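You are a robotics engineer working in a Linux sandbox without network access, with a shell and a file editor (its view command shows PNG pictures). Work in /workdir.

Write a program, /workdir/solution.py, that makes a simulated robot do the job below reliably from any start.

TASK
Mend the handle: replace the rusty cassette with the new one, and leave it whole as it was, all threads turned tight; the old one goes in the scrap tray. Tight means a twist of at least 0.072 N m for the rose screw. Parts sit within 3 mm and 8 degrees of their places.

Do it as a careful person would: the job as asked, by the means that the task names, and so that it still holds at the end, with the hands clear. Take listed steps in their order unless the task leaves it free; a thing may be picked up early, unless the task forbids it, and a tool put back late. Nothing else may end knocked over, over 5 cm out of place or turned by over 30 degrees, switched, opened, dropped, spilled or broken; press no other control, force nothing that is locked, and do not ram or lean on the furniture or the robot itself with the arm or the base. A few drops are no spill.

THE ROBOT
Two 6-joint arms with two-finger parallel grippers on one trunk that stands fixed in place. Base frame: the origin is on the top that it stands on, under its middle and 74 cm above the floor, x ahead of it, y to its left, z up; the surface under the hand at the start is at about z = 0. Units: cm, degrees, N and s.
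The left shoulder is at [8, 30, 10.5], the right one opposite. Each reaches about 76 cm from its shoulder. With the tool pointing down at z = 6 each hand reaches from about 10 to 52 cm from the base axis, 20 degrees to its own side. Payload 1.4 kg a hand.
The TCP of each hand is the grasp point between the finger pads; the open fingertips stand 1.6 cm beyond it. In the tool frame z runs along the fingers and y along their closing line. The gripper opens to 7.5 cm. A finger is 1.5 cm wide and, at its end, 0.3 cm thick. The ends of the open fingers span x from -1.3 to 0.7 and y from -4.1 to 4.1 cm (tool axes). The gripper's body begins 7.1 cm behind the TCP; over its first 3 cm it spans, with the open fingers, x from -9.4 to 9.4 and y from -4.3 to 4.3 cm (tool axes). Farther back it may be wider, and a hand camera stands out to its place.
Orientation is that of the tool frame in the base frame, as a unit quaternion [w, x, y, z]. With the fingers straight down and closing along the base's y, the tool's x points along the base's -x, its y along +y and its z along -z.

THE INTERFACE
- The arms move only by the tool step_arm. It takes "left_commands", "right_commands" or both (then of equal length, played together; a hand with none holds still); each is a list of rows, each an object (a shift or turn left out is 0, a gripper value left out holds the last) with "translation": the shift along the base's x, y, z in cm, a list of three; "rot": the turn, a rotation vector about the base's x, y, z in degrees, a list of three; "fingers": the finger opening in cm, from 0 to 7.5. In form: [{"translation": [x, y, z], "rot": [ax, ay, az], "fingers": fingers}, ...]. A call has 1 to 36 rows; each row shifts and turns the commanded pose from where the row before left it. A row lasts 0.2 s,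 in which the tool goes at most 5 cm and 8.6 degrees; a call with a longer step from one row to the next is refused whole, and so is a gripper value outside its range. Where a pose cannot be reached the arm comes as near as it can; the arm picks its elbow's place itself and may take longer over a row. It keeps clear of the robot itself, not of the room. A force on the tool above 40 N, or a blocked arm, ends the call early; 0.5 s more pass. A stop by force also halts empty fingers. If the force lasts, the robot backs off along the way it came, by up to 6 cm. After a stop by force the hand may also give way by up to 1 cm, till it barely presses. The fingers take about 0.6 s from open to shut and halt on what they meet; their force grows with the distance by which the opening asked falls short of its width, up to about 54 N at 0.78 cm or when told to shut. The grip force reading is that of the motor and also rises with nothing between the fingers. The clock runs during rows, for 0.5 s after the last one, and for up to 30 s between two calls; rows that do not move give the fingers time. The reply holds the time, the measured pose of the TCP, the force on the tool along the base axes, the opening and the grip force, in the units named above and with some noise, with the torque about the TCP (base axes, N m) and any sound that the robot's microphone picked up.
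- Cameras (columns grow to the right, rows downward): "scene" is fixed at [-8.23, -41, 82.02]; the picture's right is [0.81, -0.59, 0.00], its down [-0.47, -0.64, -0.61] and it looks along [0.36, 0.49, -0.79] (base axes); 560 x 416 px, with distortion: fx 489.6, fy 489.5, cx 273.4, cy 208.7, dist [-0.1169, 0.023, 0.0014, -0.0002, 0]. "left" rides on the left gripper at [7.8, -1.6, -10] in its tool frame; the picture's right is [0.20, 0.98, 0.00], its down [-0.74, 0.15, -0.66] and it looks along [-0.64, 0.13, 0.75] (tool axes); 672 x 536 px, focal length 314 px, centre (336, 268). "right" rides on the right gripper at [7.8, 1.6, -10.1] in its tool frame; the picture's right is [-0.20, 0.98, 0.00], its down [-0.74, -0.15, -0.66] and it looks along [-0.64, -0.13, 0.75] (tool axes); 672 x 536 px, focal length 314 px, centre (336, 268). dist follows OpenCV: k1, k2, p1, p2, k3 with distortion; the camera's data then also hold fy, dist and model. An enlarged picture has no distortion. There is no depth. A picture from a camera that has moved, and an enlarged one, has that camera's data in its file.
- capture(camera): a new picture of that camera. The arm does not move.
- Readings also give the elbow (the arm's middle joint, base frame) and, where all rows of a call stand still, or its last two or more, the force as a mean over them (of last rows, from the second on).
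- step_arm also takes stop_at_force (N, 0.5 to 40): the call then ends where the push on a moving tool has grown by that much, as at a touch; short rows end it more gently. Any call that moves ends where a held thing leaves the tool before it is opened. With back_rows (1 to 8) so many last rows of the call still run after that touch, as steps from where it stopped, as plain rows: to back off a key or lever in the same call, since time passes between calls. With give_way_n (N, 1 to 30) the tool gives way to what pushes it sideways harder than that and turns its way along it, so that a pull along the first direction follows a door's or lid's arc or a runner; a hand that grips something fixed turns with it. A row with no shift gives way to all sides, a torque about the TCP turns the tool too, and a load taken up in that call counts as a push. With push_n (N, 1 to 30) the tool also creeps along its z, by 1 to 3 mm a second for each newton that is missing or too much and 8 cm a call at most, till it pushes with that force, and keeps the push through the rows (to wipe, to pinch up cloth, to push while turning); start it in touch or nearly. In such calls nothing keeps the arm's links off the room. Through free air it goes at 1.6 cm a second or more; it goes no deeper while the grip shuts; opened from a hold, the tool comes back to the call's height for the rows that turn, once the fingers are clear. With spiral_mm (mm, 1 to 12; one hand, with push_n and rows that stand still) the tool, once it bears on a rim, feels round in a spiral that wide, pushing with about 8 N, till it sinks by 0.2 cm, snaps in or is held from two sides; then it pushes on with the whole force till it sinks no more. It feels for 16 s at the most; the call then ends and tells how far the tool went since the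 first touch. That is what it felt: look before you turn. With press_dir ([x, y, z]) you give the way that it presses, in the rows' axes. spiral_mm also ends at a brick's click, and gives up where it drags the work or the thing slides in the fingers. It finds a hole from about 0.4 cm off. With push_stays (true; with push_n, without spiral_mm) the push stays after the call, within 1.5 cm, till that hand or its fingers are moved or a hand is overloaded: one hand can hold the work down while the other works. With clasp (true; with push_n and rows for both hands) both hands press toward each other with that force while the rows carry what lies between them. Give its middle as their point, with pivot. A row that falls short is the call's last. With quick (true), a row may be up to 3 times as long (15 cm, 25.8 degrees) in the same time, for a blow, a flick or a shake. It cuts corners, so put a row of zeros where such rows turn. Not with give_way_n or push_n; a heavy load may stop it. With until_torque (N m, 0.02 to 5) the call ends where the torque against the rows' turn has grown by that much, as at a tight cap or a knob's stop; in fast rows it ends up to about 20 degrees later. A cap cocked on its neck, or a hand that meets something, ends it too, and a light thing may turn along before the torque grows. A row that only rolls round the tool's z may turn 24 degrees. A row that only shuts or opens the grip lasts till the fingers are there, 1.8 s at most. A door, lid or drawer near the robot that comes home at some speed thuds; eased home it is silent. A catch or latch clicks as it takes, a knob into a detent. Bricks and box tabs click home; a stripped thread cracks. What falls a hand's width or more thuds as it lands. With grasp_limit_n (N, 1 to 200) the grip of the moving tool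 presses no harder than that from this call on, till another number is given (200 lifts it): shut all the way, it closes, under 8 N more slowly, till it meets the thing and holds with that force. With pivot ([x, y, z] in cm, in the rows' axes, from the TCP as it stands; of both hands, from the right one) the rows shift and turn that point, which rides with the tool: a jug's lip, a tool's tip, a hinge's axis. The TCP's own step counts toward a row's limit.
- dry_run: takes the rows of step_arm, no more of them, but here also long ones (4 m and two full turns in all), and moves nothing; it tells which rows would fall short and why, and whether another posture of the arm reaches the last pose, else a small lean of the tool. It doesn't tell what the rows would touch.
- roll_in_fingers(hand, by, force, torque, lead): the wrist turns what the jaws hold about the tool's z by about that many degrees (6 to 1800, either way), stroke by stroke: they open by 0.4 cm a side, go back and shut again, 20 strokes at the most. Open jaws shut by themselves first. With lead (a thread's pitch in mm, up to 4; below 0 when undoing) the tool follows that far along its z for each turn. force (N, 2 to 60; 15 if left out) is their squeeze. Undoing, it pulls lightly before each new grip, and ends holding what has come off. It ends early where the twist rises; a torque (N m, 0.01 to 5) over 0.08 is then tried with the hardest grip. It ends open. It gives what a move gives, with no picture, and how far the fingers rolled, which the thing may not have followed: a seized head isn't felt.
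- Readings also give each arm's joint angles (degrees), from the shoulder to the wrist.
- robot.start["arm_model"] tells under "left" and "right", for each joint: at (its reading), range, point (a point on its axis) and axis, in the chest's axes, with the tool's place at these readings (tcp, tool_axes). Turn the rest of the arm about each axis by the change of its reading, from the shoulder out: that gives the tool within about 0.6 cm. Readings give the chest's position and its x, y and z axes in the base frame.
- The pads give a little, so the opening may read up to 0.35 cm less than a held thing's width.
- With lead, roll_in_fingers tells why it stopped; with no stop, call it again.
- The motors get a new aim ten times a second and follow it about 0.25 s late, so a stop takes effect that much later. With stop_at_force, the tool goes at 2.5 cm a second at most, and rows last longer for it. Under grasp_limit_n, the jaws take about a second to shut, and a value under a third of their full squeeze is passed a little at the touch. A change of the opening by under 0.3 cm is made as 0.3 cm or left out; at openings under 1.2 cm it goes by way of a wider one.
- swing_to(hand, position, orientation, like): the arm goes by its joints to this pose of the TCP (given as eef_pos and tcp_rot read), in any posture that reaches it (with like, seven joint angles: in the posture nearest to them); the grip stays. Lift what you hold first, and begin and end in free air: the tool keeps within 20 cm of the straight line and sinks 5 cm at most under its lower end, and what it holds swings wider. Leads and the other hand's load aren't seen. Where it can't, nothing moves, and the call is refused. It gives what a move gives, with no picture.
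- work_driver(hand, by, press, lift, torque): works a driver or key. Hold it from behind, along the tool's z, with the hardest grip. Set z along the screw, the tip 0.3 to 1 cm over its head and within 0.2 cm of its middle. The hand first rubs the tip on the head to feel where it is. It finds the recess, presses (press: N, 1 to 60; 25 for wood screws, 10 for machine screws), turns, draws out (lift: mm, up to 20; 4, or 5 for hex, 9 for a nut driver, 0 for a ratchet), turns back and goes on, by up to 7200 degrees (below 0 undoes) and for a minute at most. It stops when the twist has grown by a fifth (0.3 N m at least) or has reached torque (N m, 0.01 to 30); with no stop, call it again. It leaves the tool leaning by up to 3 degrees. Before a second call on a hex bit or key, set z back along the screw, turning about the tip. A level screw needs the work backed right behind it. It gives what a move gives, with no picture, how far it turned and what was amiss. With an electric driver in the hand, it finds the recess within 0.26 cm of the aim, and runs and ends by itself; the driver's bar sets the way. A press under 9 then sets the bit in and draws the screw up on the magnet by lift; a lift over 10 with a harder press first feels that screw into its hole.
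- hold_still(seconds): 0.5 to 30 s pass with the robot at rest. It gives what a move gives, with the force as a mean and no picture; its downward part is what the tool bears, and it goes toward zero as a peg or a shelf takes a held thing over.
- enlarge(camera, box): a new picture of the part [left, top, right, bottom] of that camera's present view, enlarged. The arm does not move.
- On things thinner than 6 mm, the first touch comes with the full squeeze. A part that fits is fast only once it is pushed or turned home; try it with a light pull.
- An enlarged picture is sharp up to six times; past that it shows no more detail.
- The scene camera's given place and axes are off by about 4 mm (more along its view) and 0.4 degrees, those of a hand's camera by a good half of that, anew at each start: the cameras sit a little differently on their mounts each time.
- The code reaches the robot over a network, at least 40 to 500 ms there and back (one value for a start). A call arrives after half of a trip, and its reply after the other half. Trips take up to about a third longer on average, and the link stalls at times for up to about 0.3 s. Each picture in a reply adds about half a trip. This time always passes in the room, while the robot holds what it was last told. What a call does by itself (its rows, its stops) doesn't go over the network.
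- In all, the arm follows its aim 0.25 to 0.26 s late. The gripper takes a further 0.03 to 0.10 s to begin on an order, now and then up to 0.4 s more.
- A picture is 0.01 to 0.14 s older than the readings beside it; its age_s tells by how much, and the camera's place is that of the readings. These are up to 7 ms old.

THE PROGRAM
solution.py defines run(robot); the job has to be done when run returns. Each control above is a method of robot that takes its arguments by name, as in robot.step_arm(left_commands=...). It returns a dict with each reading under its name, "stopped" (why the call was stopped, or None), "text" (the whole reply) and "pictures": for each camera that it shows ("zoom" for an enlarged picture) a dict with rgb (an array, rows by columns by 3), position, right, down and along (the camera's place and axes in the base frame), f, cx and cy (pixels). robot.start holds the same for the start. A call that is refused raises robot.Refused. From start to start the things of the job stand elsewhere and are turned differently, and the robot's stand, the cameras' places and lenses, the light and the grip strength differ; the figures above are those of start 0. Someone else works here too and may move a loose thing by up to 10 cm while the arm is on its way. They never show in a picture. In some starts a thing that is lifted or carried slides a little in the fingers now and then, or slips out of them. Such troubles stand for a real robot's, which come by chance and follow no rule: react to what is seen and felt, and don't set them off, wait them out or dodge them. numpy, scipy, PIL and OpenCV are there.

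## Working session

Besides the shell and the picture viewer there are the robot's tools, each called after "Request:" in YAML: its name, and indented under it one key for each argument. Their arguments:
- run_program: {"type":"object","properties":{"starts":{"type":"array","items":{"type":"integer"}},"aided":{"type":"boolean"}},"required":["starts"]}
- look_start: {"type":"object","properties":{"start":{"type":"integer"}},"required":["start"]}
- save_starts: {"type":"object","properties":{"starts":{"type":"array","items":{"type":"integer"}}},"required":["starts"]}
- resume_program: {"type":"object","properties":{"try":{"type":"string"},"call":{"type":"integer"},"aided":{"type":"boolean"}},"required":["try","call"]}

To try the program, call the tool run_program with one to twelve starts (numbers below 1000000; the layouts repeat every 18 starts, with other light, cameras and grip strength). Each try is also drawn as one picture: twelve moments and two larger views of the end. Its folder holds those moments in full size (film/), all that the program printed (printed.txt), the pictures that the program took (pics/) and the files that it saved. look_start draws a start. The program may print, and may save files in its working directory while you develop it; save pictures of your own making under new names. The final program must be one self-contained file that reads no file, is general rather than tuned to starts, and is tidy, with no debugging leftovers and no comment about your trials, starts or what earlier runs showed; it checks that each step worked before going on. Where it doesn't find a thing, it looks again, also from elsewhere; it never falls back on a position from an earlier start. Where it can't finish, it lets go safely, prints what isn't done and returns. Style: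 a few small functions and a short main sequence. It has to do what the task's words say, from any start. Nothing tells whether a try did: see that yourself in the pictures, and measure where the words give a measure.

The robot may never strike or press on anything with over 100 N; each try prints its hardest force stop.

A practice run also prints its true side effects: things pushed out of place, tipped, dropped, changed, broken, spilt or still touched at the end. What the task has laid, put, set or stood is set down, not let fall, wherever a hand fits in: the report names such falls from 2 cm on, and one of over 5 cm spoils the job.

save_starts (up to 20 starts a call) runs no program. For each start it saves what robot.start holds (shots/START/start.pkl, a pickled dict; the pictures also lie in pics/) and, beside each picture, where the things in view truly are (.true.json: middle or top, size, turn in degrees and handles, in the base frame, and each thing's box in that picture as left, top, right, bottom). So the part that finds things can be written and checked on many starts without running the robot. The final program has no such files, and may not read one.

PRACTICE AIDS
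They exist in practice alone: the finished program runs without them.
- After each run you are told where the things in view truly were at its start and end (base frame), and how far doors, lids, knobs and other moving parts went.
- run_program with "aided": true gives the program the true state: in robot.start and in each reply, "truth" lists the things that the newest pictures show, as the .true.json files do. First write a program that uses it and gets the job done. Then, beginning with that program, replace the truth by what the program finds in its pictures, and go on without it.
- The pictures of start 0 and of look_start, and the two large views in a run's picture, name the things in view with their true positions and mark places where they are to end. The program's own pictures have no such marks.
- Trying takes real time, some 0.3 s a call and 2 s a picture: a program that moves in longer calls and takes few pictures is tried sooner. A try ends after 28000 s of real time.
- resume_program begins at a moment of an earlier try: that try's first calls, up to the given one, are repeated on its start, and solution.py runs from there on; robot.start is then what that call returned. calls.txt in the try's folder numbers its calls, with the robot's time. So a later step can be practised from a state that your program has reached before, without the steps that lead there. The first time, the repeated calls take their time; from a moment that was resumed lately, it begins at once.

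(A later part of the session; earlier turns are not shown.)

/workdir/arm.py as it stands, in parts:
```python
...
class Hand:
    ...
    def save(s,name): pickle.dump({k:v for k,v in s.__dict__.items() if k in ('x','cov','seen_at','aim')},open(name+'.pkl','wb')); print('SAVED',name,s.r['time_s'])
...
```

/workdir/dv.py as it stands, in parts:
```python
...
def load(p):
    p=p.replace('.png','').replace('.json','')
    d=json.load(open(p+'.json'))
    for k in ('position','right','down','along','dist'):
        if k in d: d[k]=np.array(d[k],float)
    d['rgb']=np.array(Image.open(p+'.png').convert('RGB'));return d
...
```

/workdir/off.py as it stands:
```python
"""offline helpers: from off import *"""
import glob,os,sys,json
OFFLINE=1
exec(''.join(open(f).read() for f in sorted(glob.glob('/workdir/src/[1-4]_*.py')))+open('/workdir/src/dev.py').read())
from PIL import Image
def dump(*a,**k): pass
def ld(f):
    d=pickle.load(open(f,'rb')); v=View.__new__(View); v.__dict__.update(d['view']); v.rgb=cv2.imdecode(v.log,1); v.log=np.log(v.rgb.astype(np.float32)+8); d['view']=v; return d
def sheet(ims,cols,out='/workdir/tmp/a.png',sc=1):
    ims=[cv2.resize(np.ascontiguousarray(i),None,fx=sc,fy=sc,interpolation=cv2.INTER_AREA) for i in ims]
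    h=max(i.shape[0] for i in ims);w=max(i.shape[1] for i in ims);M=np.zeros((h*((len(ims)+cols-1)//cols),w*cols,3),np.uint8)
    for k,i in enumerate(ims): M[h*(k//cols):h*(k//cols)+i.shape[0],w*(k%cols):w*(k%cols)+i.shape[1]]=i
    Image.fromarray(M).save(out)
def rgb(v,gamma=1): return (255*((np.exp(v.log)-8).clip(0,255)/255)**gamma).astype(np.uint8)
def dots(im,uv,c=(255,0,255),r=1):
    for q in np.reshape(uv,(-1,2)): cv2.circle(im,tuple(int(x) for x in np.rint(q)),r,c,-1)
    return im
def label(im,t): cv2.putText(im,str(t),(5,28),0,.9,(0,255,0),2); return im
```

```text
   held lever [0.07 0.13 9.26] 0 0 (array([0.09, 0.27, 9.2 ]), 1) [([33.0, -2.3, 11.2], -89.0, 0)] 2.02
   lowered [2.3 2.  5.1] [-0.08 -0.08  0.13] [ 0.13 -0.13 -0.05]
   HEARD snap at 966.6
   pressed [ 0.3  3.9 16.2] [-0.07 -0.11 -0.13] 2.02
   locate lever [0.  0.  6.1] 0 (array([-0.01, -0.03,  6.1 ]), 1) [([32.9, -2.6, 8.1], -89.0, 0)]

start 9: the program crashed; ended at 455 s after 223 calls; force stops 0; side effects: none; picture: runs/027_start9/film.png
truly, at the start (base frame, cm): new cassette middle [31.0, -16.8, 0.5], turned 157.0 degrees; rose cover middle [33.0, -7.5, 4.8], turned -90.0 degrees; door lever middle [33.0, -2.6, 8.1], turned -90.0 degrees; handle scrap top [41.6, 19.9, 0.4], turned -116.0 degrees; scrap tray middle [41.6, 19.9, 1.1], turned -116.0 degrees; cross screwdriver middle [26.9, 26.5, 1.5], turned -66.0 degrees; door handle leaflet middle [61.3, 6.0, 13.3], turned -90.0 degrees
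truly, at the end (base frame, cm): new cassette middle [31.0, -16.8, 0.5], turned 157.0 degrees; rose plate middle [33.0, -7.5, 4.9], turned -89.0 degrees; rose screw middle [33.0, -5.7, 4.7], turned -155.0 degrees; rose screw middle [33.0, -9.3, 4.7], turned 154.0 degrees; rose cover middle [29.1, -0.6, 4.8], turned -90.0 degrees; door lever middle [38.3, -10.2, 2.8], turned -90.0 degrees; rusty cassette middle [33.0, -7.5, 4.0], turned -90.0 degrees; scrap tray middle [41.6, 19.9, 1.1], turned -116.0 degrees; cross screwdriver middle [26.9, 26.5, 1.5], turned -66.0 degrees; door handle leaflet middle [61.3, 6.0, 13.3], turned -90.0 degrees
78 379.9
  | back [-0.09 -0.04  0.02] [-1.1 -0.6 -0.5]     [0.05 0.15 0.1 ] 5.54 [ 1.4 -0.3  2.6] 0.02 0.76 385.1
  | back [-0.04  0.01 -0.07] [-0.6  0.1  0.1]     [0.05 0.13 0.07] 5.54 [-0.3 -1.4  1.7] 0.0 0.76 390.4
  | back [-0.08 -0.08 -0.03] [-1.3 -0.5 -0.3]     [0.02 0.12 0.06] 5.54 [-0.3  0.   0.5] 0.03 0.76 395.9
  | back [-0.18  0.07 -0.04] [-1.1 -0.7 -0.6]     [-0.03  0.1   0.03] 5.54 [-1.   0.1  0.3] -0.01 0.78 401.3
  | back [-0.13  0.03 -0.02] [-0.8 -1.2 -0.5]     [0.02 0.11 0.06] 5.54 [ 0.4 -1.2  2.2] -0.02 0.76 406.5
  | back [-0.23  0.01 -0.06] [-0.9 -0.3  0.2]     [0.01 0.06 0.14] 5.54 [-0.6 -1.5  0.9] -0.04 0.76 415.2
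  | back [-0.04 -0.03  0.04] [1.3 0.5 0.2]     [0.1  0.12 0.1 ] 5.54 [1.4 2.  4.3] 0.04 0.76 420.5
  | back [ 0.01 -0.09  0.02] [ 0.1 -1.4  0.4]     [0.11 0.12 0.19] 5.54 [1.7 0.9 5.1] -0.03 0.78 425.9
  | back [-0.01 -0.07 -0.01] [-0.8 -0.2 -0.1]     [0.14 0.09 0.08] 5.54 [-0.4 -0.2  0.4] 0.02 0.76 431.2
  | back [-0.03 -0.02 -0.03] [-0.3 -0.8  0.2]     [0.04 0.1  0.02] 5.54 [-0.7 -1.7  0. ] -0.04 0.76 436.6
  | back [-0.02 -0.05  0.02] [ 0.  -0.7 -0.4]after          [([-2.0, -9.3, 0.5], 0, 0.0, 157.0), ([0.0, 0.0, 4.9], 0, 4.5, -90.0), ([0.0, 1.8, 4.7], 0, 3.3, -156.0), ([0.0, -1.8, 4.7], 0, 3.3, 160.0)] [ 0.   0.7 -0.9]
=== STEP 6 bring after call 212 t 441.8
PLAN plate right yaw -45 -> -45 lean 0 [4.  7.  3.5] 441.8 call 212
   door right 3 of 3 1.7 [ 0.07 -0.05  0.05] [ 0.04 -0.06 -0.13]
   locate plate [0.  0.  4.5] 0 (array([0. , 0. , 4.5]), 0) [([33.0, -7.5, 4.9], -90.0, 0)]
   gripped 4.84 [-0.12 -0.19  0.61] [-0.06  0.05  0.06]
   stop: stopped in row 5 (right hand): the held thing left the tool; the commanded pose  [ 0.17 -0.04  8.68]
plate: it does not come up
Traceback (most recent call last):
  File "solution.py", line 872, in run
    job.bring(job.plate, job.free(job.plate, spots(PARKING, DOOR_TOP, [0])))
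    ~~~~~~~~~^^^^^^^^^^^^^^^^^^^^^^^^^^^^^^^^^^^^^^^^^^^^^^^^^^^^^^^^^^^^^^^
  File "solution.py", line 933, in g
    try: return f(job, *a, **k)
                ~^^^^^^^^^^^^^^
  File "solution.py", line 677, in bring
    if not self.pick(part, G):
           ~~~~~~~~~^^^^^^^^^
  File "solution.py", line 705, in pick
    raise Failed("it does not come up")
<run_path>.Failed: it does not come up

start 10: the program crashed; ended at 570 s after 331 calls; force stops 0; side effects: handle plate is still touched; picture: runs/027_start10/film.png
truly, at the start (base frame, cm): new cassette middle [16.9, -7.6, 0.5], turned 165.0 degrees; rose cover middle [33.0, -12.5, 4.8], turned -90.0 degrees; door lever middle [33.0, -7.6, 8.1], turned -90.0 degrees; handle scrap top [43.0, 19.4, 0.4], turned -69.0 degrees; scrap tray middle [43.0, 19.4, 1.1], turned -69.0 degrees; cross screwdriver middle [26.5, 20.7, 1.5], turned -103.0 degrees; door handle leaflet middle [64.8, -12.9, 13.3], turned -83.0 degrees
truly, at the end (base frame, cm): new cassette middle [33.0, -12.5, 4.0], turned 91.0 degrees; rose plate middle [33.0, -12.5, 5.5], turned -90.0 degrees; rose screw middle [33.0, -10.8, 4.9], turned 170.0 degrees; rose screw middle [33.0, -14.2, 4.9], turned 75.0 degrees; rose cover middle [29.1, -5.7, 4.8], turned -90.0 degrees; door lever middle [38.3, -15.2, 2.8], turned -90.0 degrees; rusty cassette middle [43.0, 19.4, 0.9], turned -39.0 degrees; handle scrap top [43.0, 19.4, 0.4], turned -69.0 degrees; scrap tray middle [43.0, 19.4, 1.1], turned -69.0 degrees; cross screwdriver middle [26.5, 20.7, 1.5], turned -103.0 degrees; door handle leaflet middle [64.8, -12.9, 13.3], turned -83.0 degrees
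t 0
   held rusty cassette [10.04 31.86  3.94] 51 0 (array([10.3, 31.8,  4.5]), 51) [([43.3, 19.3, 5.0], -39.0, 1)] 4.72
   !!!! SLID
   lowered [-0.7 -1.6  3.9] [-0.12  0.13  0.02] [-0.25  0.02  0.08]
   locate rusty cassette [10.  31.9  0.4] 51 (array([10. , 31.9,  0.4]), 51) [([43.0, 19.4, 0.9], -39.0, 0)]
=== STEP 8 bring after call 286 t 514.0
PLAN new cassette right yaw 75 -> 0 lean 0 [0.  0.  3.5] 514.0 call 286
   door right 2 of 2 0.6 [-0.07 -0.02 -0.03] [-0.06  0.09  0.02]
   locate new cassette [-16.1   4.9   0. ] -105 (array([-16.1,   4.9,   0. ]), -105) [([16.9, -7.6, 0.5], 165.0, 0)]
   gripped 4.72 [0.29 0.25 0.13] [-0.1   0.01  0.02]
   lifted 4.72 [ 0.2  0.  -1. ] [-0.12 -0.02  0.24]
   door right 4 of 4 2.0 [ 0.08 -0.07  0.06] [-0.03 -0.12 -0.1 ]
   held new cassette [ 0.17 -0.09  9.55] -180 1 (array([ 0.1, -0.2,  9.6]), -180) [([33.1, -12.7, 10.2], 90.0, 0)] 4.72
   lowered [0.4 0.9 0.4] [ 0.02 -0.03 -0.1 ] [ 0.34 -0.3  -0.15]
   locate new cassette [0.  0.  3.5] -180 (array([0. , 0. , 3.5]), -180) [([33.0, -12.5, 4.0], 90.0, 0)]
=== STEP 9 bring after call 312 t 547.5
PLAN plate right yaw 45 -> 45 lean 0 [0.  0.  4.5] 547.5 call 312
   door right 3 of 3 1.2 [ 0.09 -0.07  0.01] [-0.04 -0.07 -0.08]
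   locate plate [4.1 6.9 3.5] 0 (array([4.1, 6.9, 3.5]), 0) [([37.1, -5.6, 3.9], -90.0, 0)]
   gripped 4.84 [0.23 0.12 0.04] [-0.03 -0.   -0.04]
   lifted 4.84 [-0.3 -0.4 -0.7] [-0.01 -0.06 -0.  ]
   door right 3 of 3 0.9 [-0.04  0.04 -0.  ] [0.1  0.1  0.09]
   held plate [-0.02  0.23  9.74] 0 0 (array([0. , 0.2, 9.7]), 0) [([33.0, -12.3, 10.1], -90.0, 0)] 4.84
   stop: stopped in row 12 (right hand): the force on the tool changed by as much as was  [-0.02  0.04  7.02]
   lowered [-1.9 -0.2 -0.6] [-0.02  0.04  0.62] [ 0.23 -0.3  -0.15]
plate: it does not go down
Traceback (most recent call last):
  File "solution.py", line 875, in run
    job.bring(job.plate, job.plate.mounted())
    ~~~~~~~~~^^^^^^^^^^^^^^^^^^^^^^^^^^^^^^^^
  File "solution.py", line 933, in g
    try: return f(job, *a, **k)
                ~^^^^^^^^^^^^^^
  File "solution.py", line 679, in bring
    self.put(part, place)
    ~~~~~~~~^^^^^^^^^^^^^
  File "solution.py", line 719, in put
    raise Failed("it does not go down")
<run_path>.Failed: it does not go down

start 12: the program crashed; ended at 686 s after 381 calls; force stops 1, the hardest at 119 N; side effects: none; picture: runs/027_start12/film.png
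truly, at the start (base frame, cm): new cassette middle [32.7, -25.4, 0.5], turned -123.0 degrees; rose cover middle [23.0, -22.5, 4.8], turned -90.0 degrees; door lever middle [23.0, -17.6, 8.1], turned -90.0 degrees; handle scrap top [33.5, 0.7, 0.4], turned -90.0 degrees; door handle leaflet middle [57.0, -5.0, 13.3], turned -84.0 degrees; scrap tray middle [33.5, 0.7, 1.1], turned -90.0 degrees; cross screwdriver middle [15.1, 4.8, 1.5], turned -84.0 degrees
truly, at the end (base frame, cm): new cassette middle [23.0, -22.5, 4.0], turned -91.0 degrees; rose plate middle [23.0, -22.5, 4.9], turned -95.0 degrees; rose screw middle [23.0, -20.7, 4.2], turned -166.0 degrees; rose screw middle [24.0, -27.1, 3.8], turned -99.0 degrees; rose cover middle [19.0, -15.4, 4.8], turned -90.0 degrees; door lever middle [17.8, -25.1, 2.8], turned -90.0 degrees; rusty cassette middle [33.6, 0.8, 0.9], turned -59.0 degrees; handle scrap top [33.5, 0.7, 0.4], turned -90.0 degrees; scrap tray middle [33.5, 0.7, 1.1], turned -90.0 degrees; cross screwdriver middle [15.1, 4.8, 1.5], turned -84.0 degrees; door handle leaflet middle [57.0, -5.0, 13.3], turned -84.0 degrees
-90.0), ([0.0, 1.8, 4.2], 0, 2.8, -174.0), ([0.1, -1.7, 4.9], 17, 3.3, 63.0)] [0.3 0.5 0. ]
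=== STEP 11 tighten after call 357 t 642.4
SCREW -1.8 right 88.0 -16.0 642.4 call 357
   door right 3 of 3 0.9 [-0.01 -0.07  0.03] [-0.08 -0.1  -0.03]
before         [([0.0, 0.0, 4.0], 0, 3.5, -91.0), ([0.0, 0.0, 4.9], 0, 4.5, -90.0), ([0.0, 1.8, 4.2], 0, 2.8), ([0.1, -1.7, 4.9], 17, 3.3)] [-1.2  0.7  0. ]
   stop: stopped in row 7 (right hand): the force on the tool changed by as much as was a [ 0.01 -1.82  6.98]
   touch [-0.1 -0.7  1.6] [ 0.01 -1.82  6.98]
  | back [ 0.09 -0.14  0.04] [-0.6 -0.2 -1.1]   stop: stopped in row 4 (right hand): the force on the tool passed its limit at 119 N ( [-0.21 -1.94  7.83]
     [-0.21 -0.14  0.55] 5.68 [ 0.8 -0.1  0.5] 0.02 1.01 661.4
stood          [([0.0, 0.0, 4.0], 0, 3.5, -91.0), ([0.0, 0.0, 4.9], 0, 4.5, -95.0), ([0.0, 1.8, 4.2], 0, 2.8), ([1.0, -4.6, 3.8], 84, 3.1)] [ 0.8 -0.1  0.5]
  | back [ 0.13 -0.09  0.03] [-0.3 -0.7 -1. ]     [0.03 0.05 0.03] 5.68 [-0.9 -0.7  0.2] 0.03 0.0 666.3
stood          [([0.0, 0.0, 4.0], 0, 3.5, -91.0), ([0.0, 0.0, 4.9], 0, 4.5, -95.0), ([0.0, 1.8, 4.2], 0, 2.8), ([1.0, -4.6, 3.8], 84, 3.1)] [-0.9 -0.7  0.2]
  | back [-0.02 -0.1   0.01] [ 0.5 -0.4 -0.6]     [-0.02  0.04 -0.01] 5.68 [ 0.1  0.7 -1.1] -0.02 0.0 671.9
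stood          [([0.0, 0.0, 4.0], 0, 3.5, -91.0), ([0.0, 0.0, 4.9], 0, 4.5, -95.0), ([0.0, 1.8, 4.2], 0, 2.8), ([1.0, -4.6, 3.8], 84, 3.1)] [ 0.1  0.7 -1.1]
  | back [-0.03 -0.03  0.09] [-0.1 -0.9  0.4]     [ 0.1  -0.06 -0.  ] 5.68 [-0.7 -0.6  0.2] -0.01 0.0 676.8
  | back [-0.16 -0.01  0.06] [-0.5 -0.5 -1. ]     [0.09 0.05 0.04] 5.68 [ 0.  -0.2 -0.1] -0.01 0.0 681.6
  | back [-0.07  0.06 -0.06] [ 0.5 -0.2  0.2]     [0.1  0.02 0.01] 5.68 [ 0.3 -0.2  0.6] 0.02 0.0 686.4
Traceback (most recent call last):
  File "solution.py", line 877, in run
    job.tighten(y)
    ~~~~~~~~~~~^^^
  File "solution.py", line 933, in g
    try: return f(job, *a, **k)
                ~^^^^^^^^^^^^^^
  File "solution.py", line 826, in tighten
    self.spin(y, yaws, level, THREAD - .3, THREAD - 1)
    ~~~~~~~~~^^^^^^^^^^^^^^^^^^^^^^^^^^^^^^^^^^^^^^^^^
  File "solution.py", line 804, in spin
    raise Failed("the fingers have lost the screw")
<run_path>.Failed: the fingers have lost the screw

start 13: the program ran to its end; ended at 930 s after 504 calls; force stops 0; side effects: none; picture: runs/027_start13/film.png
truly, at the start (base frame, cm): new cassette middle [19.1, -21.5, 0.5], turned -31.0 degrees; rose cover middle [33.0, -17.5, 4.8], turned -90.0 degrees; door lever middle [33.0, -12.6, 8.1], turned -90.0 degrees; handle scrap top [41.1, 14.9, 0.4], turned -70.0 degrees; scrap tray middle [41.1, 14.9, 1.1], turned -70.0 degrees; cross screwdriver middle [25.4, 8.9, 1.5], turned -102.0 degrees; door handle leaflet middle [64.3, -5.1, 13.3], turned -91.0 degrees
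truly, at the end (base frame, cm): rose cover middle [33.0, -17.5, 4.8], turned -90.0 degrees; door lever middle [32.9, -12.6, 8.1], turned -89.0 degrees; rusty cassette middle [41.3, 14.8, 0.9], turned 20.0 degrees; handle scrap top [41.1, 14.9, 0.4], turned -70.0 degrees; scrap tray middle [41.1, 14.9, 1.1], turned -70.0 degrees; cross screwdriver middle [25.4, 8.9, 1.5], turned -102.0 degrees; door handle leaflet middle [64.3, -5.1, 13.3], turned -91.0 degrees
 5.31 [-0.2  0.5 -0.6] -0.02 0.75 850.5
stops 1        [([0.0, 0.0, 4.0], 0, 3.5, -93.0), ([0.0, 0.0, 4.9], 0, 4.5, -90.0), ([0.0, 1.8, 4.3], 0, 2.8, -87.0), ([0.0, -1.8, 4.3], 0, 2.8, -166.0)] [-0.2  0.5 -0.6]
  | back [-0.04 -0.07 -0.04] [-0.8 -0.7 -0.9]   stop: stopped in row 3 (right hand): the torque grew by the amount asked; the commande [ 0.04 -1.85  6.94]
     [ 0.04 -0.05  0.03] 5.31 [ 0.6  0.5 -0.2] -0.03 0.73 856.3
stops 2        [([0.0, 0.0, 4.0], 0, 3.5, -93.0), ([0.0, 0.0, 4.9], 0, 4.5, -90.0), ([0.0, 1.8, 4.3], 0, 2.8, -87.0), ([0.0, -1.8, 4.3], 0, 2.8, -167.0)] [ 0.6  0.5 -0.2]
  | back [-0.   -0.01  0.01] [-0.8  0.1 -0.9]     [-0.01  0.11  0.09] 5.31 [-0.6  0.1  2.8] 0.06 0.73 863.8
  | back [-0.06 -0.03 -0.  ] [-1.  -0.2 -1.1]after          [([0.0, 0.0, 4.0], 0, 3.5, -93.0), ([0.0, 0.0, 4.9], 0, 4.5, -90.0), ([0.0, 1.8, 4.3], 0, 2.8, -87.0), ([0.0, -1.8, 4.3], 0, 2.8, -179.0)] [-1.  -0.4  0.1]
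=== STEP 12 bring after call 456 t 868.0
PLAN cover right yaw 75 -> 75 lean 0 [0.  0.  3.5] 868.0 call 456
   door right 3 of 3 0.2 [ 0.    0.01 -0.01] [0.   0.03 0.04]
   locate cover [-3.9  6.9  3.5] 0 (array([-3.9,  6.9,  3.5]), 0) [([29.1, -10.6, 4.8], -90.0, 0)]
   gripped 5.56 [ 0.03 -0.12  0.53] [-0.04 -0.03  0.06]
   lifted 5.56 [ 0.2 -0.1 -0.5] [-0.03  0.02  0.21]
   door right 3 of 3 0.2 [ 0.02  0.   -0.  ] [-0.   -0.05 -0.06]
   held cover [0.12 0.16 9.27] 0 0 (array([0.1, 0.2, 9.3]), 0) [([33.1, -17.3, 10.6], -90.0, 0)] 5.56
   lowered [0.5 0.4 4. ] [-0.03 -0.05 -0.  ] [ 0.2  -0.31 -0.01]
   HEARD snap at 895.6
   pressed [ 3.6  2.2 22.9] [-0.04 -0.07 -0.27] 5.59
   locate cover [0.  0.  3.5] 0 (array([0. , 0. , 3.5]), 0) [([33.0, -17.5, 4.8], -90.0, 0)]
=== STEP 13 bring after call 480 t 899.5
PLAN lever right yaw 90 -> 90 lean 0 [0.  0.  6.1] 899.5 call 480
   door right 3 of 3 0.9 [-0.02  0.02  0.05] [ 0.08  0.14 -0.02]
   locate lever [ 5.4  -7.63  0.8 ] 0 (array([ 5.4 , -7.63,  0.8 ]), 0) [([38.4, -20.2, 2.8], -90.0, 0)]
   gripped 2.0 [ 0.01 -0.05 -0.01] [ 0.07 -0.09 -0.01]
   lifted 2.0 [-0.2 -1.4 -2.1] [ 0.04 -0.17  0.06]
   door right 3 of 3 0.3 [-0.02 -0.01 -0.03] [-0.    0.06  0.02]
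   held lever [ 0.05 -0.07  9.35] 0 0 (array([-0.01,  0.07,  9.3 ]), 1) [([32.9, -12.5, 11.3], -89.0, 0)] 2.0
   lowered [0.6 0.6 4.9] [-0.03 -0.01  0.11] [ 0.04 -0.45 -0.13]
   HEARD snap at 921.6
   pressed [ 1.6  3.1 18.6] [-0.   -0.11 -0.14] 2.03
   locate lever [0.  0.  6.1] 0 (array([-0.01, -0.03,  6.1 ]), 1) [([32.9, -12.6, 8.1], -89.0, 0)]

start 16: the program crashed; ended at 577 s after 286 calls; force stops 0; side effects: handle cassette is still touched; picture: runs/027_start16/film.png
truly, at the start (base frame, cm): new cassette middle [38.4, -22.4, 0.5], turned 113.0 degrees; rose cover middle [33.0, 2.5, 4.8], turned -90.0 degrees; door lever middle [33.0, 7.4, 8.1], turned -90.0 degrees; handle scrap top [49.2, 31.5, 0.4], turned -104.0 degrees; scrap tray middle [49.2, 31.5, 1.1], turned -104.0 degrees; cross screwdriver middle [20.4, 26.7, 1.5], turned -63.0 degrees; door handle leaflet middle [60.8, -1.0, 13.3], turned -98.0 degrees
truly, at the end (base frame, cm): new cassette middle [32.8, 2.5, 9.0], turned -89.0 degrees; rose plate middle [37.0, 9.5, 3.9], turned -90.0 degrees; rose screw middle [37.0, 11.4, 5.0], turned -154.0 degrees; rose screw middle [37.0, 7.8, 5.0], turned -154.0 degrees; rose cover middle [29.0, 9.5, 4.8], turned -90.0 degrees; door lever middle [27.9, -0.4, 2.8], turned -90.0 degrees; rusty cassette middle [49.2, 31.4, 0.9], turned -74.0 degrees; handle scrap top [49.2, 31.5, 0.4], turned -104.0 degrees; scrap tray middle [49.2, 31.5, 1.1], turned -104.0 degrees; cross screwdriver middle [20.4, 26.7, 1.5], turned -63.0 degrees; door handle leaflet middle [60.8, -1.0, 13.3], turned -98.0 degrees
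   locate plate [4.  7.  3.5] 0 (array([4. , 7. , 3.5]), 0) [([37.0, 9.5, 3.9], -90.0, 0)]
=== STEP 7 bring after call 237 t 508.3
PLAN rusty cassette left yaw -45 -> -29 lean 0 [16.2 29.   0.4] 508.3 call 237
   door left 4 of 4 0.3 [ 0.01  0.   -0.01] [ 0.07 -0.   -0.02]
   locate rusty cassette [0.  0.  3.5] 0 (array([0. , 0. , 3.5]), 0) [([33.0, 2.5, 4.0], -90.0, 0)]
   gripped 4.73 [-0.31  0.03  0.17] [-0.04 -0.08  0.01]
   lifted 4.73 [-1.6  2.4 -0.7] [-0.18 -0.08 -0.01]
   door NOT SEEN left 0
   held rusty cassette [16.32 28.92  3.97] 16 4 (array([16.2, 28.9,  4. ]), 16) [([49.2, 31.4, 4.6], -74.0, 3)] 4.73
   lowered [2.6 0.5 3. ] [ 0.01  0.04 -0.14] [-0.13  0.02  0.17]
   locate rusty cassette [16.2 29.   0.4] 16 (array([16.2, 28.9,  0.4]), 16) [([49.2, 31.4, 0.9], -74.0, 0)]
=== STEP 8 bring after call 261 t 540.1
PLAN new cassette right yaw 8 -> -195 lean 0 [0.  0.  3.5] 540.1 call 261
   door NOT SEEN right 0
   locate new cassette [  5.4 -24.9   0. ] -157 (array([  0.9, -16.6,   0. ]), -156) [([33.9, -14.1, 0.5], 114.0, 0)]
   !!!! MOVED
PLAN new cassette right yaw 9 -> -195 lean 0 [0.  0.  3.5] 546.4 call 266
   door right 2 of 2 5.1 [0.46 0.16 0.09] [ 0.34  0.03 -0.18]
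   locate new cassette [  0.9 -16.6   0. ] -156 (array([  0.9, -16.6,   0. ]), -156) [([33.9, -14.1, 0.5], 114.0, 0)]
   gripped 4.77 [0.13 0.23 0.01] [-0.07 -0.01  0.05]
   lifted 4.77 [-0.3  0.  -0.8] [-0.19  0.02  0.13]
   door right 3 of 3 0.9 [-0.03 -0.07  0.02] [-0.14  0.04  0.02]
   held new cassette [ 0.09 -0.17  9.38] 0 0 (array([-0.2, -0.1,  9.2]), 1) [([32.8, 2.4, 9.7], -89.0, 1)] 4.77
   stop: stopped in row 3 (right hand): the force on the tool changed by as much as was a [ 0.07  0.01 10.54]
   lowered [-0.7 -1.  -0.6] [0.07 0.01 5.19] [-0.42 -0.59  0.13]
new cassette: it does not go down
Traceback (most recent call last):
  File "solution.py", line 874, in run
    job.bring(job.new, job.new.mounted())
    ~~~~~~~~~^^^^^^^^^^^^^^^^^^^^^^^^^^^^
  File "solution.py", line 933, in g
    try: return f(job, *a, **k)
                ~^^^^^^^^^^^^^^
  File "solution.py", line 679, in bring
    self.put(part, place)
    ~~~~~~~~^^^^^^^^^^^^^
  File "solution.py", line 719, in put
    raise Failed("it does not go down")
<run_path>.Failed: it does not go down
```

```bash
cd /workdir
for s in 2 3 4 7 12 13; do echo "== $s"; awk '/STEP 10/{f=1} f' runs/027_start$s/printed.txt | grep -E "^(before|stood|SCREW)" | sed -E 's/\(\[[-0-9. ,]*, 4\.0\], [0-9]+, 3\.5, ([-0-9.]*)\), \(\[[-0-9. ,]*\], [0-9]+, [0-9.]+, ([-0-9.]*)\)/c\1 p\2/; s/ +/ /g; s/\] \[.*//' | cut -c1-100; done
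```

```text
== 2
SCREW 1.8 right 48.0 -88.0 609.5 call 290
before [c-91.0 p-90.0, ([0.2, 1.8, 4.9], 15, 3.3), ([0.0, -1.8, 4.7], 0, 3.3)
stood [c-91.0 p-90.0, ([0.0, 1.9, 5.0], 11, 3.5), ([0.0, -1.8, 4.7], 0, 3.3)
stood [c-89.0 p-95.0, ([0.0, 1.8, 5.0], 2, 3.5), ([0.0, -1.8, 4.7], 0, 3.3)
stood [c-89.0 p-95.0, ([0.0, 1.8, 4.7], 0, 3.3), ([0.0, -1.8, 4.7], 0, 3.3)
SCREW -1.8 right 88.0 -16.0 776.3 call 356
before [c-89.0 p-95.0, ([0.0, 1.8, 4.2], 0, 2.8), ([0.0, -1.8, 4.7], 0, 3.3)
stood [c-89.0 p-95.0, ([0.0, 1.8, 4.2], 0, 2.8), ([0.0, -1.8, 4.7], 0, 3.3)
stood [c-89.0 p-95.0, ([0.0, 1.8, 4.2], 0, 2.8), ([0.0, -1.8, 4.7], 0, 3.3)
stood [c-89.0 p-95.0, ([0.0, 1.8, 4.2], 0, 2.8), ([0.0, -1.8, 4.7], 0, 3.3)
== 3
SCREW 1.8 right 72.0 -88.0 536.7 call 292
before [c-90.0 p-91.0, ([0.0, 1.8, 4.7], 0, 3.3), ([0.0, -1.8, 4.7], 0, 3.3)
stood [c-90.0 p-91.0, ([0.0, 1.8, 4.7], 0, 3.3), ([0.0, -1.8, 4.7], 0, 3.3)
stood [c-90.0 p-91.0, ([0.0, 1.8, 4.7], 0, 3.2), ([0.0, -1.8, 4.7], 0, 3.3)
stood [c-90.0 p-91.0, ([0.0, 1.8, 4.7], 0, 3.2), ([0.0, -1.8, 4.7], 0, 3.3)
SCREW -1.8 right 88.0 0.0 677.6 call 352
before [c-90.0 p-91.0, ([0.0, 1.8, 4.3], 0, 2.8), ([0.0, -1.8, 4.7], 0, 3.3)
stood [c-90.0 p-91.0, ([0.0, 1.8, 4.3], 0, 2.8), ([0.0, -1.8, 4.7], 0, 3.3)
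stood [c-90.0 p-91.0, ([0.0, 1.8, 4.3], 0, 2.8), ([0.0, -1.8, 4.7], 0, 3.3)
stood [c-90.0 p-91.0, ([0.0, 1.8, 4.3], 0, 2.8), ([0.0, -1.8, 4.7], 0, 3.3)
== 4
SCREW 1.8 right 88.0 -88.0 584.8 call 315
before [c-92.0 p-90.0, ([0.0, 1.8, 4.7], 0, 3.3), ([0.0, -1.8, 4.7], 0, 3.3)
stood [c-92.0 p-90.0, ([0.0, 1.8, 4.7], 0, 3.3), ([0.0, -1.8, 4.7], 0, 3.3)
stood [c-92.0 p-90.0, ([0.0, 1.8, 4.7], 0, 3.3), ([0.0, -1.8, 4.7], 0, 3.3)
stood [c-92.0 p-90.0, ([0.0, 1.8, 4.7], 0, 3.3), ([0.0, -1.8, 4.7], 0, 3.3)
SCREW -1.8 left -8.0 -88.0 747.0 call 388
before [c-92.0 p-90.0, ([0.0, 1.8, 4.3], 0, 2.8), ([0.0, -1.8, 4.7], 0, 3.3)
stood [c-92.0 p-90.0, ([0.0, 1.8, 4.3], 0, 2.8), ([0.0, -1.8, 4.7], 0, 3.3)
stood [c-92.0 p-90.0, ([0.0, 1.8, 4.3], 0, 2.8), ([0.0, -1.8, 4.7], 0, 3.2)
stood [c-92.0 p-90.0, ([0.0, 1.8, 4.3], 0, 2.8), ([0.0, -1.8, 4.7], 0, 3.2)
== 7
SCREW 1.8 right 72.0 -88.0 557.6 call 300
before [c89.0 p-90.0, ([0.0, 1.8, 4.7], 0, 3.3), ([0.0, -1.8, 4.7], 0, 3.3)
stood [c89.0 p-90.0, ([0.0, 1.8, 4.7], 0, 3.3), ([0.0, -1.8, 4.7], 0, 3.3)
stood [c89.0 p-90.0, ([0.0, 1.8, 4.7], 0, 3.2), ([0.0, -1.8, 4.7], 0, 3.3)
stood [c89.0 p-90.0, ([0.0, 1.8, 4.7], 0, 3.2), ([0.0, -1.8, 4.7], 0, 3.3)
SCREW -1.8 right 88.0 8.0 701.5 call 360
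before [c89.0 p-90.0, ([0.0, 1.8, 4.3], 0, 2.8), ([0.0, -1.8, 4.7], 0, 3.3)
stood [c89.0 p-90.0, ([0.0, 1.8, 4.3], 0, 2.8), ([0.0, -1.8, 4.7], 0, 3.3)
stood [c89.0 p-90.0, ([0.0, 1.8, 4.3], 0, 2.8), ([0.0, -1.8, 4.7], 0, 3.3)
stood [c89.0 p-90.0, ([0.0, 1.8, 4.3], 0, 2.8), ([0.0, -1.8, 4.7], 0, 3.3)
== 12
SCREW 1.8 right 64.0 -88.0 485.4 call 281
before [c-91.0 p-89.0, ([0.0, 1.8, 4.7], 0, 3.3), ([-0.4, -1.2, 6.0], 5, 4.5)
stood [c-91.0 p-89.0, ([0.0, 1.8, 4.7], 0, 3.3), ([-0.5, -1.1, 6.0], 5, 4.5)
stood [c-91.0 p-90.0, ([0.0, 1.8, 4.7], 0, 3.2), ([-0.5, -1.2, 6.0], 4, 4.5)
stood [c-91.0 p-90.0, ([0.0, 1.8, 4.7], 0, 3.2), ([-0.4, -1.5, 6.0], 4, 4.5)
SCREW -1.8 right 88.0 -16.0 642.4 call 357
before [c-91.0 p-90.0, ([0.0, 1.8, 4.2], 0, 2.8), ([0.1, -1.7, 4.9], 17, 3.3)
stood [c-91.0 p-95.0, ([0.0, 1.8, 4.2], 0, 2.8), ([1.0, -4.6, 3.8], 84, 3.1)
stood [c-91.0 p-95.0, ([0.0, 1.8, 4.2], 0, 2.8), ([1.0, -4.6, 3.8], 84, 3.1)
stood [c-91.0 p-95.0, ([0.0, 1.8, 4.2], 0, 2.8), ([1.0, -4.6, 3.8], 84, 3.1)
== 13
SCREW 1.8 right 56.0 -88.0 544.6 call 311
before [c-93.0 p-90.0, ([0.0, 1.8, 4.7], 0, 3.3), ([0.0, -1.8, 4.7], 0, 3.3)
stood [c-93.0 p-90.0, ([0.0, 1.8, 4.7], 0, 3.3), ([0.0, -1.8, 4.7], 0, 3.3)
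stood [c-93.0 p-90.0, ([0.0, 1.8, 4.7], 0, 3.2), ([0.0, -1.8, 4.7], 0, 3.3)
stood [c-93.0 p-90.0, ([0.0, 1.8, 4.7], 0, 3.2), ([0.0, -1.8, 4.7], 0, 3.3)
SCREW -1.8 right 88.0 -8.0 687.0 call 374
before [c-93.0 p-90.0, ([0.0, 1.8, 4.3], 0, 2.8), ([0.0, -1.8, 4.7], 0, 3.3)
stood [c-93.0 p-90.0, ([0.0, 1.8, 4.3], 0, 2.8), ([0.0, -1.8, 4.7], 0, 3.3)
stood [c-93.0 p-90.0, ([0.0, 1.8, 4.3], 0, 2.8), ([0.0, -1.8, 4.7], 0, 3.3)
stood [c-93.0 p-90.0, ([0.0, 1.8, 4.3], 0, 2.8), ([0.0, -1.8, 4.7], 0, 3.3)
```

```bash
cd /workdir && OMP_NUM_THREADS=1 python3 - <<'E'
from off import *
for s in (2,3,4,7,10,12,13):
    for f in sorted(glob.glob(f'runs/027_start{s}/d*.pkl')):
        d=pickle.load(open(f,'rb'))
        if d.get('part')=='plate' and 'wide' not in f:
            P=[t for t in d['truth'] if t['name']=='rose plate'][0]
            print(s,f[-14:-4],P['centre'][2],P['yaw'],P['tilt'],[((np.array(t['centre'])-P['centre']).round(1).tolist(),t['tilt']) for t in d['truth'] if t['name']=='rose screw'],[t['yaw'] for t in d['truth'] if t['name']=='new cassette' and t['centre'][2]>3])
E
```

```text
2 022_locate 4.9 -90.0 0 [([0.0, 1.8, -0.2], 0), ([0.0, -1.8, -0.2], 0)] []
2 /d023_held 7.2 -90.0 0 [([0.1, 1.8, -0.7], 0), ([0.1, -1.8, -0.6], 0)] []
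2 025_locate 3.9 -90.0 0 [([0.0, 1.8, 1.1], 0), ([0.0, -1.8, 1.1], 0)] []
2 038_locate 3.9 -90.0 0 [([0.0, 1.8, 1.1], 0), ([0.0, -1.8, 1.1], 0)] [-91.0]
2 /d039_held 9.6 -90.0 1 [([0.0, 1.7, -0.7], 1), ([-0.1, -1.9, -0.6], 1)] [-91.0]
2 041_locate 4.9 -90.0 0 [([0.2, 1.8, 0.0], 15), ([0.0, -1.8, -0.2], 0)] [-91.0]
3 022_locate 4.9 -88.0 0 [([0.0, 1.8, -0.2], 0), ([0.0, -1.8, -0.2], 0)] []
3 /d023_held 7.4 -90.0 0 [([0.0, 1.9, -0.7], 0), ([0.0, -1.8, -0.7], 0)] []
3 025_locate 3.9 -90.0 0 [([-0.1, 1.8, 1.1], 0), ([-0.1, -1.8, 1.1], 0)] []
3 038_locate 3.9 -90.0 0 [([-0.1, 1.8, 1.1], 0), ([-0.1, -1.8, 1.1], 0)] [-90.0]
3 /d039_held 9.7 -90.0 0 [([-0.2, 1.7, -0.6], 0), ([0.2, -1.9, -0.6], 0)] [-90.0]
3 041_locate 4.9 -91.0 0 [([0.0, 1.8, -0.2], 0), ([0.0, -1.8, -0.2], 0)] [-90.0]
4 022_locate 4.9 -90.0 0 [([0.0, 1.8, -0.2], 0), ([0.0, -1.8, -0.2], 0)] []
4 /d023_held 7.3 -90.0 0 [([0.0, 1.8, -0.7], 0), ([0.1, -1.8, -0.7], 0)] []
4 025_locate 3.9 -90.0 0 [([-0.1, 1.7, 1.1], 0), ([0.0, -1.9, 1.1], 0)] []
4 037_locate 3.9 -90.0 0 [([-0.1, 1.7, 1.1], 0), ([0.0, -1.9, 1.1], 0)] [-90.0]
4 /d038_held 9.7 -90.0 0 [([-0.2, 1.7, -0.7], 0), ([-0.1, -1.9, -0.7], 0)] [-90.0]
4 040_locate 4.9 -90.0 0 [([0.0, 1.8, -0.2], 0), ([0.0, -1.8, -0.2], 0)] [-92.0]
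7 022_locate 4.9 -90.0 0 [([0.0, 1.8, -0.2], 0), ([0.0, -1.8, -0.2], 0)] []
7 /d023_held 7.3 -90.0 2 [([0.0, 1.8, -0.6], 2), ([0.0, -1.8, -0.7], 2)] []
7 025_locate 3.9 -90.0 0 [([-0.1, 1.8, 1.1], 0), ([-0.1, -1.8, 1.1], 0)] []
7 039_locate 3.9 -90.0 0 [([-0.1, 1.8, 1.1], 0), ([-0.1, -1.8, 1.1], 0)] [89.0]
7 /d040_held 9.8 -90.0 0 [([-0.1, 1.8, -0.6], 0), ([-0.1, -1.8, -0.6], 0)] [89.0]
7 042_locate 4.9 -90.0 0 [([0.0, 1.8, -0.2], 0), ([0.0, -1.8, -0.2], 0)] [89.0]
10 022_locate 4.9 -90.0 0 [([0.0, 1.8, -0.2], 0), ([0.0, -1.8, -0.2], 0)] []
10 /d023_held 7.4 -90.0 0 [([0.0, 1.8, -0.6], 0), ([0.0, -1.7, -0.6], 0)] []
10 025_locate 3.9 -90.0 0 [([-0.1, 1.7, 1.1], 0), ([-0.1, -1.9, 1.1], 0)] []
10 038_locate 3.9 -90.0 0 [([-0.1, 1.7, 1.1], 0), ([-0.1, -1.9, 1.1], 0)] [90.0]
10 /d039_held 10.1 -90.0 0 [([-0.2, 1.8, -0.6], 0), ([-0.2, -1.8, -0.6], 0)] [90.0]
12 022_locate 4.9 -89.0 0 [([0.0, 1.8, -0.2], 0), ([0.0, -1.8, -0.2], 0)] []
12 /d023_held 7.1 -89.0 0 [([0.0, 1.8, -0.6], 0), ([-0.1, -1.8, -0.6], 0)] []
12 025_locate 3.9 -89.0 0 [([-0.2, 1.7, 1.1], 0), ([-0.2, -1.8, 1.1], 1)] []
12 038_locate 3.9 -89.0 0 [([-0.2, 1.7, 1.1], 0), ([-0.2, -1.8, 1.1], 1)] [-90.0]
12 /d039_held 9.6 -90.0 0 [([-0.2, 1.7, -0.6], 0), ([-0.3, -1.9, -0.6], 0)] [-90.0]
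12 041_locate 4.9 -92.0 0 [([0.0, 1.8, -0.2], 0), ([-0.5, -1.3, 0.5], 11)] [-91.0]
13 022_locate 4.9 -89.0 0 [([0.0, 1.8, -0.2], 0), ([0.0, -1.8, -0.2], 0)] []
13 /d023_held 7.1 -90.0 1 [([-0.1, 1.8, -0.7], 1), ([-0.1, -1.9, -0.6], 1)] []
13 025_locate 3.9 -90.0 0 [([0.0, 1.8, 1.1], 0), ([0.0, -1.8, 1.1], 0)] []
13 043_locate 3.9 -90.0 0 [([0.0, 1.8, 1.1], 0), ([0.0, -1.8, 1.1], 0)] [-90.0]
13 /d044_held 9.9 -90.0 0 [([-0.2, 1.8, -0.7], 0), ([-0.2, -1.8, -0.7], 0)] [-90.0]
13 046_locate 4.9 -90.0 0 [([0.0, 1.8, -0.2], 0), ([0.0, -1.8, -0.2], 0)] [-93.0]
```

```bash
cd /workdir && ls runs/027_start0/film; python3 - <<'E'
from PIL import Image
ims=[Image.open(f'runs/027_start{s}/film.png').convert('RGB').crop((0,600,1280,1000)) for s in (0,1,10)]
M=Image.new('RGB',(1280,1200))
for k,i in enumerate(ims): M.paste(i,(0,400*k))
M.save('tmp/a.png')
E
```

```text
00_0s.png
01_5s.png
02_13s.png
03_13s.png
04_21s.png
05_29s.png
06_30s.png
07_30s.png
08_36s.png
09_36s.png
10_42s.png
11_47s.png
```

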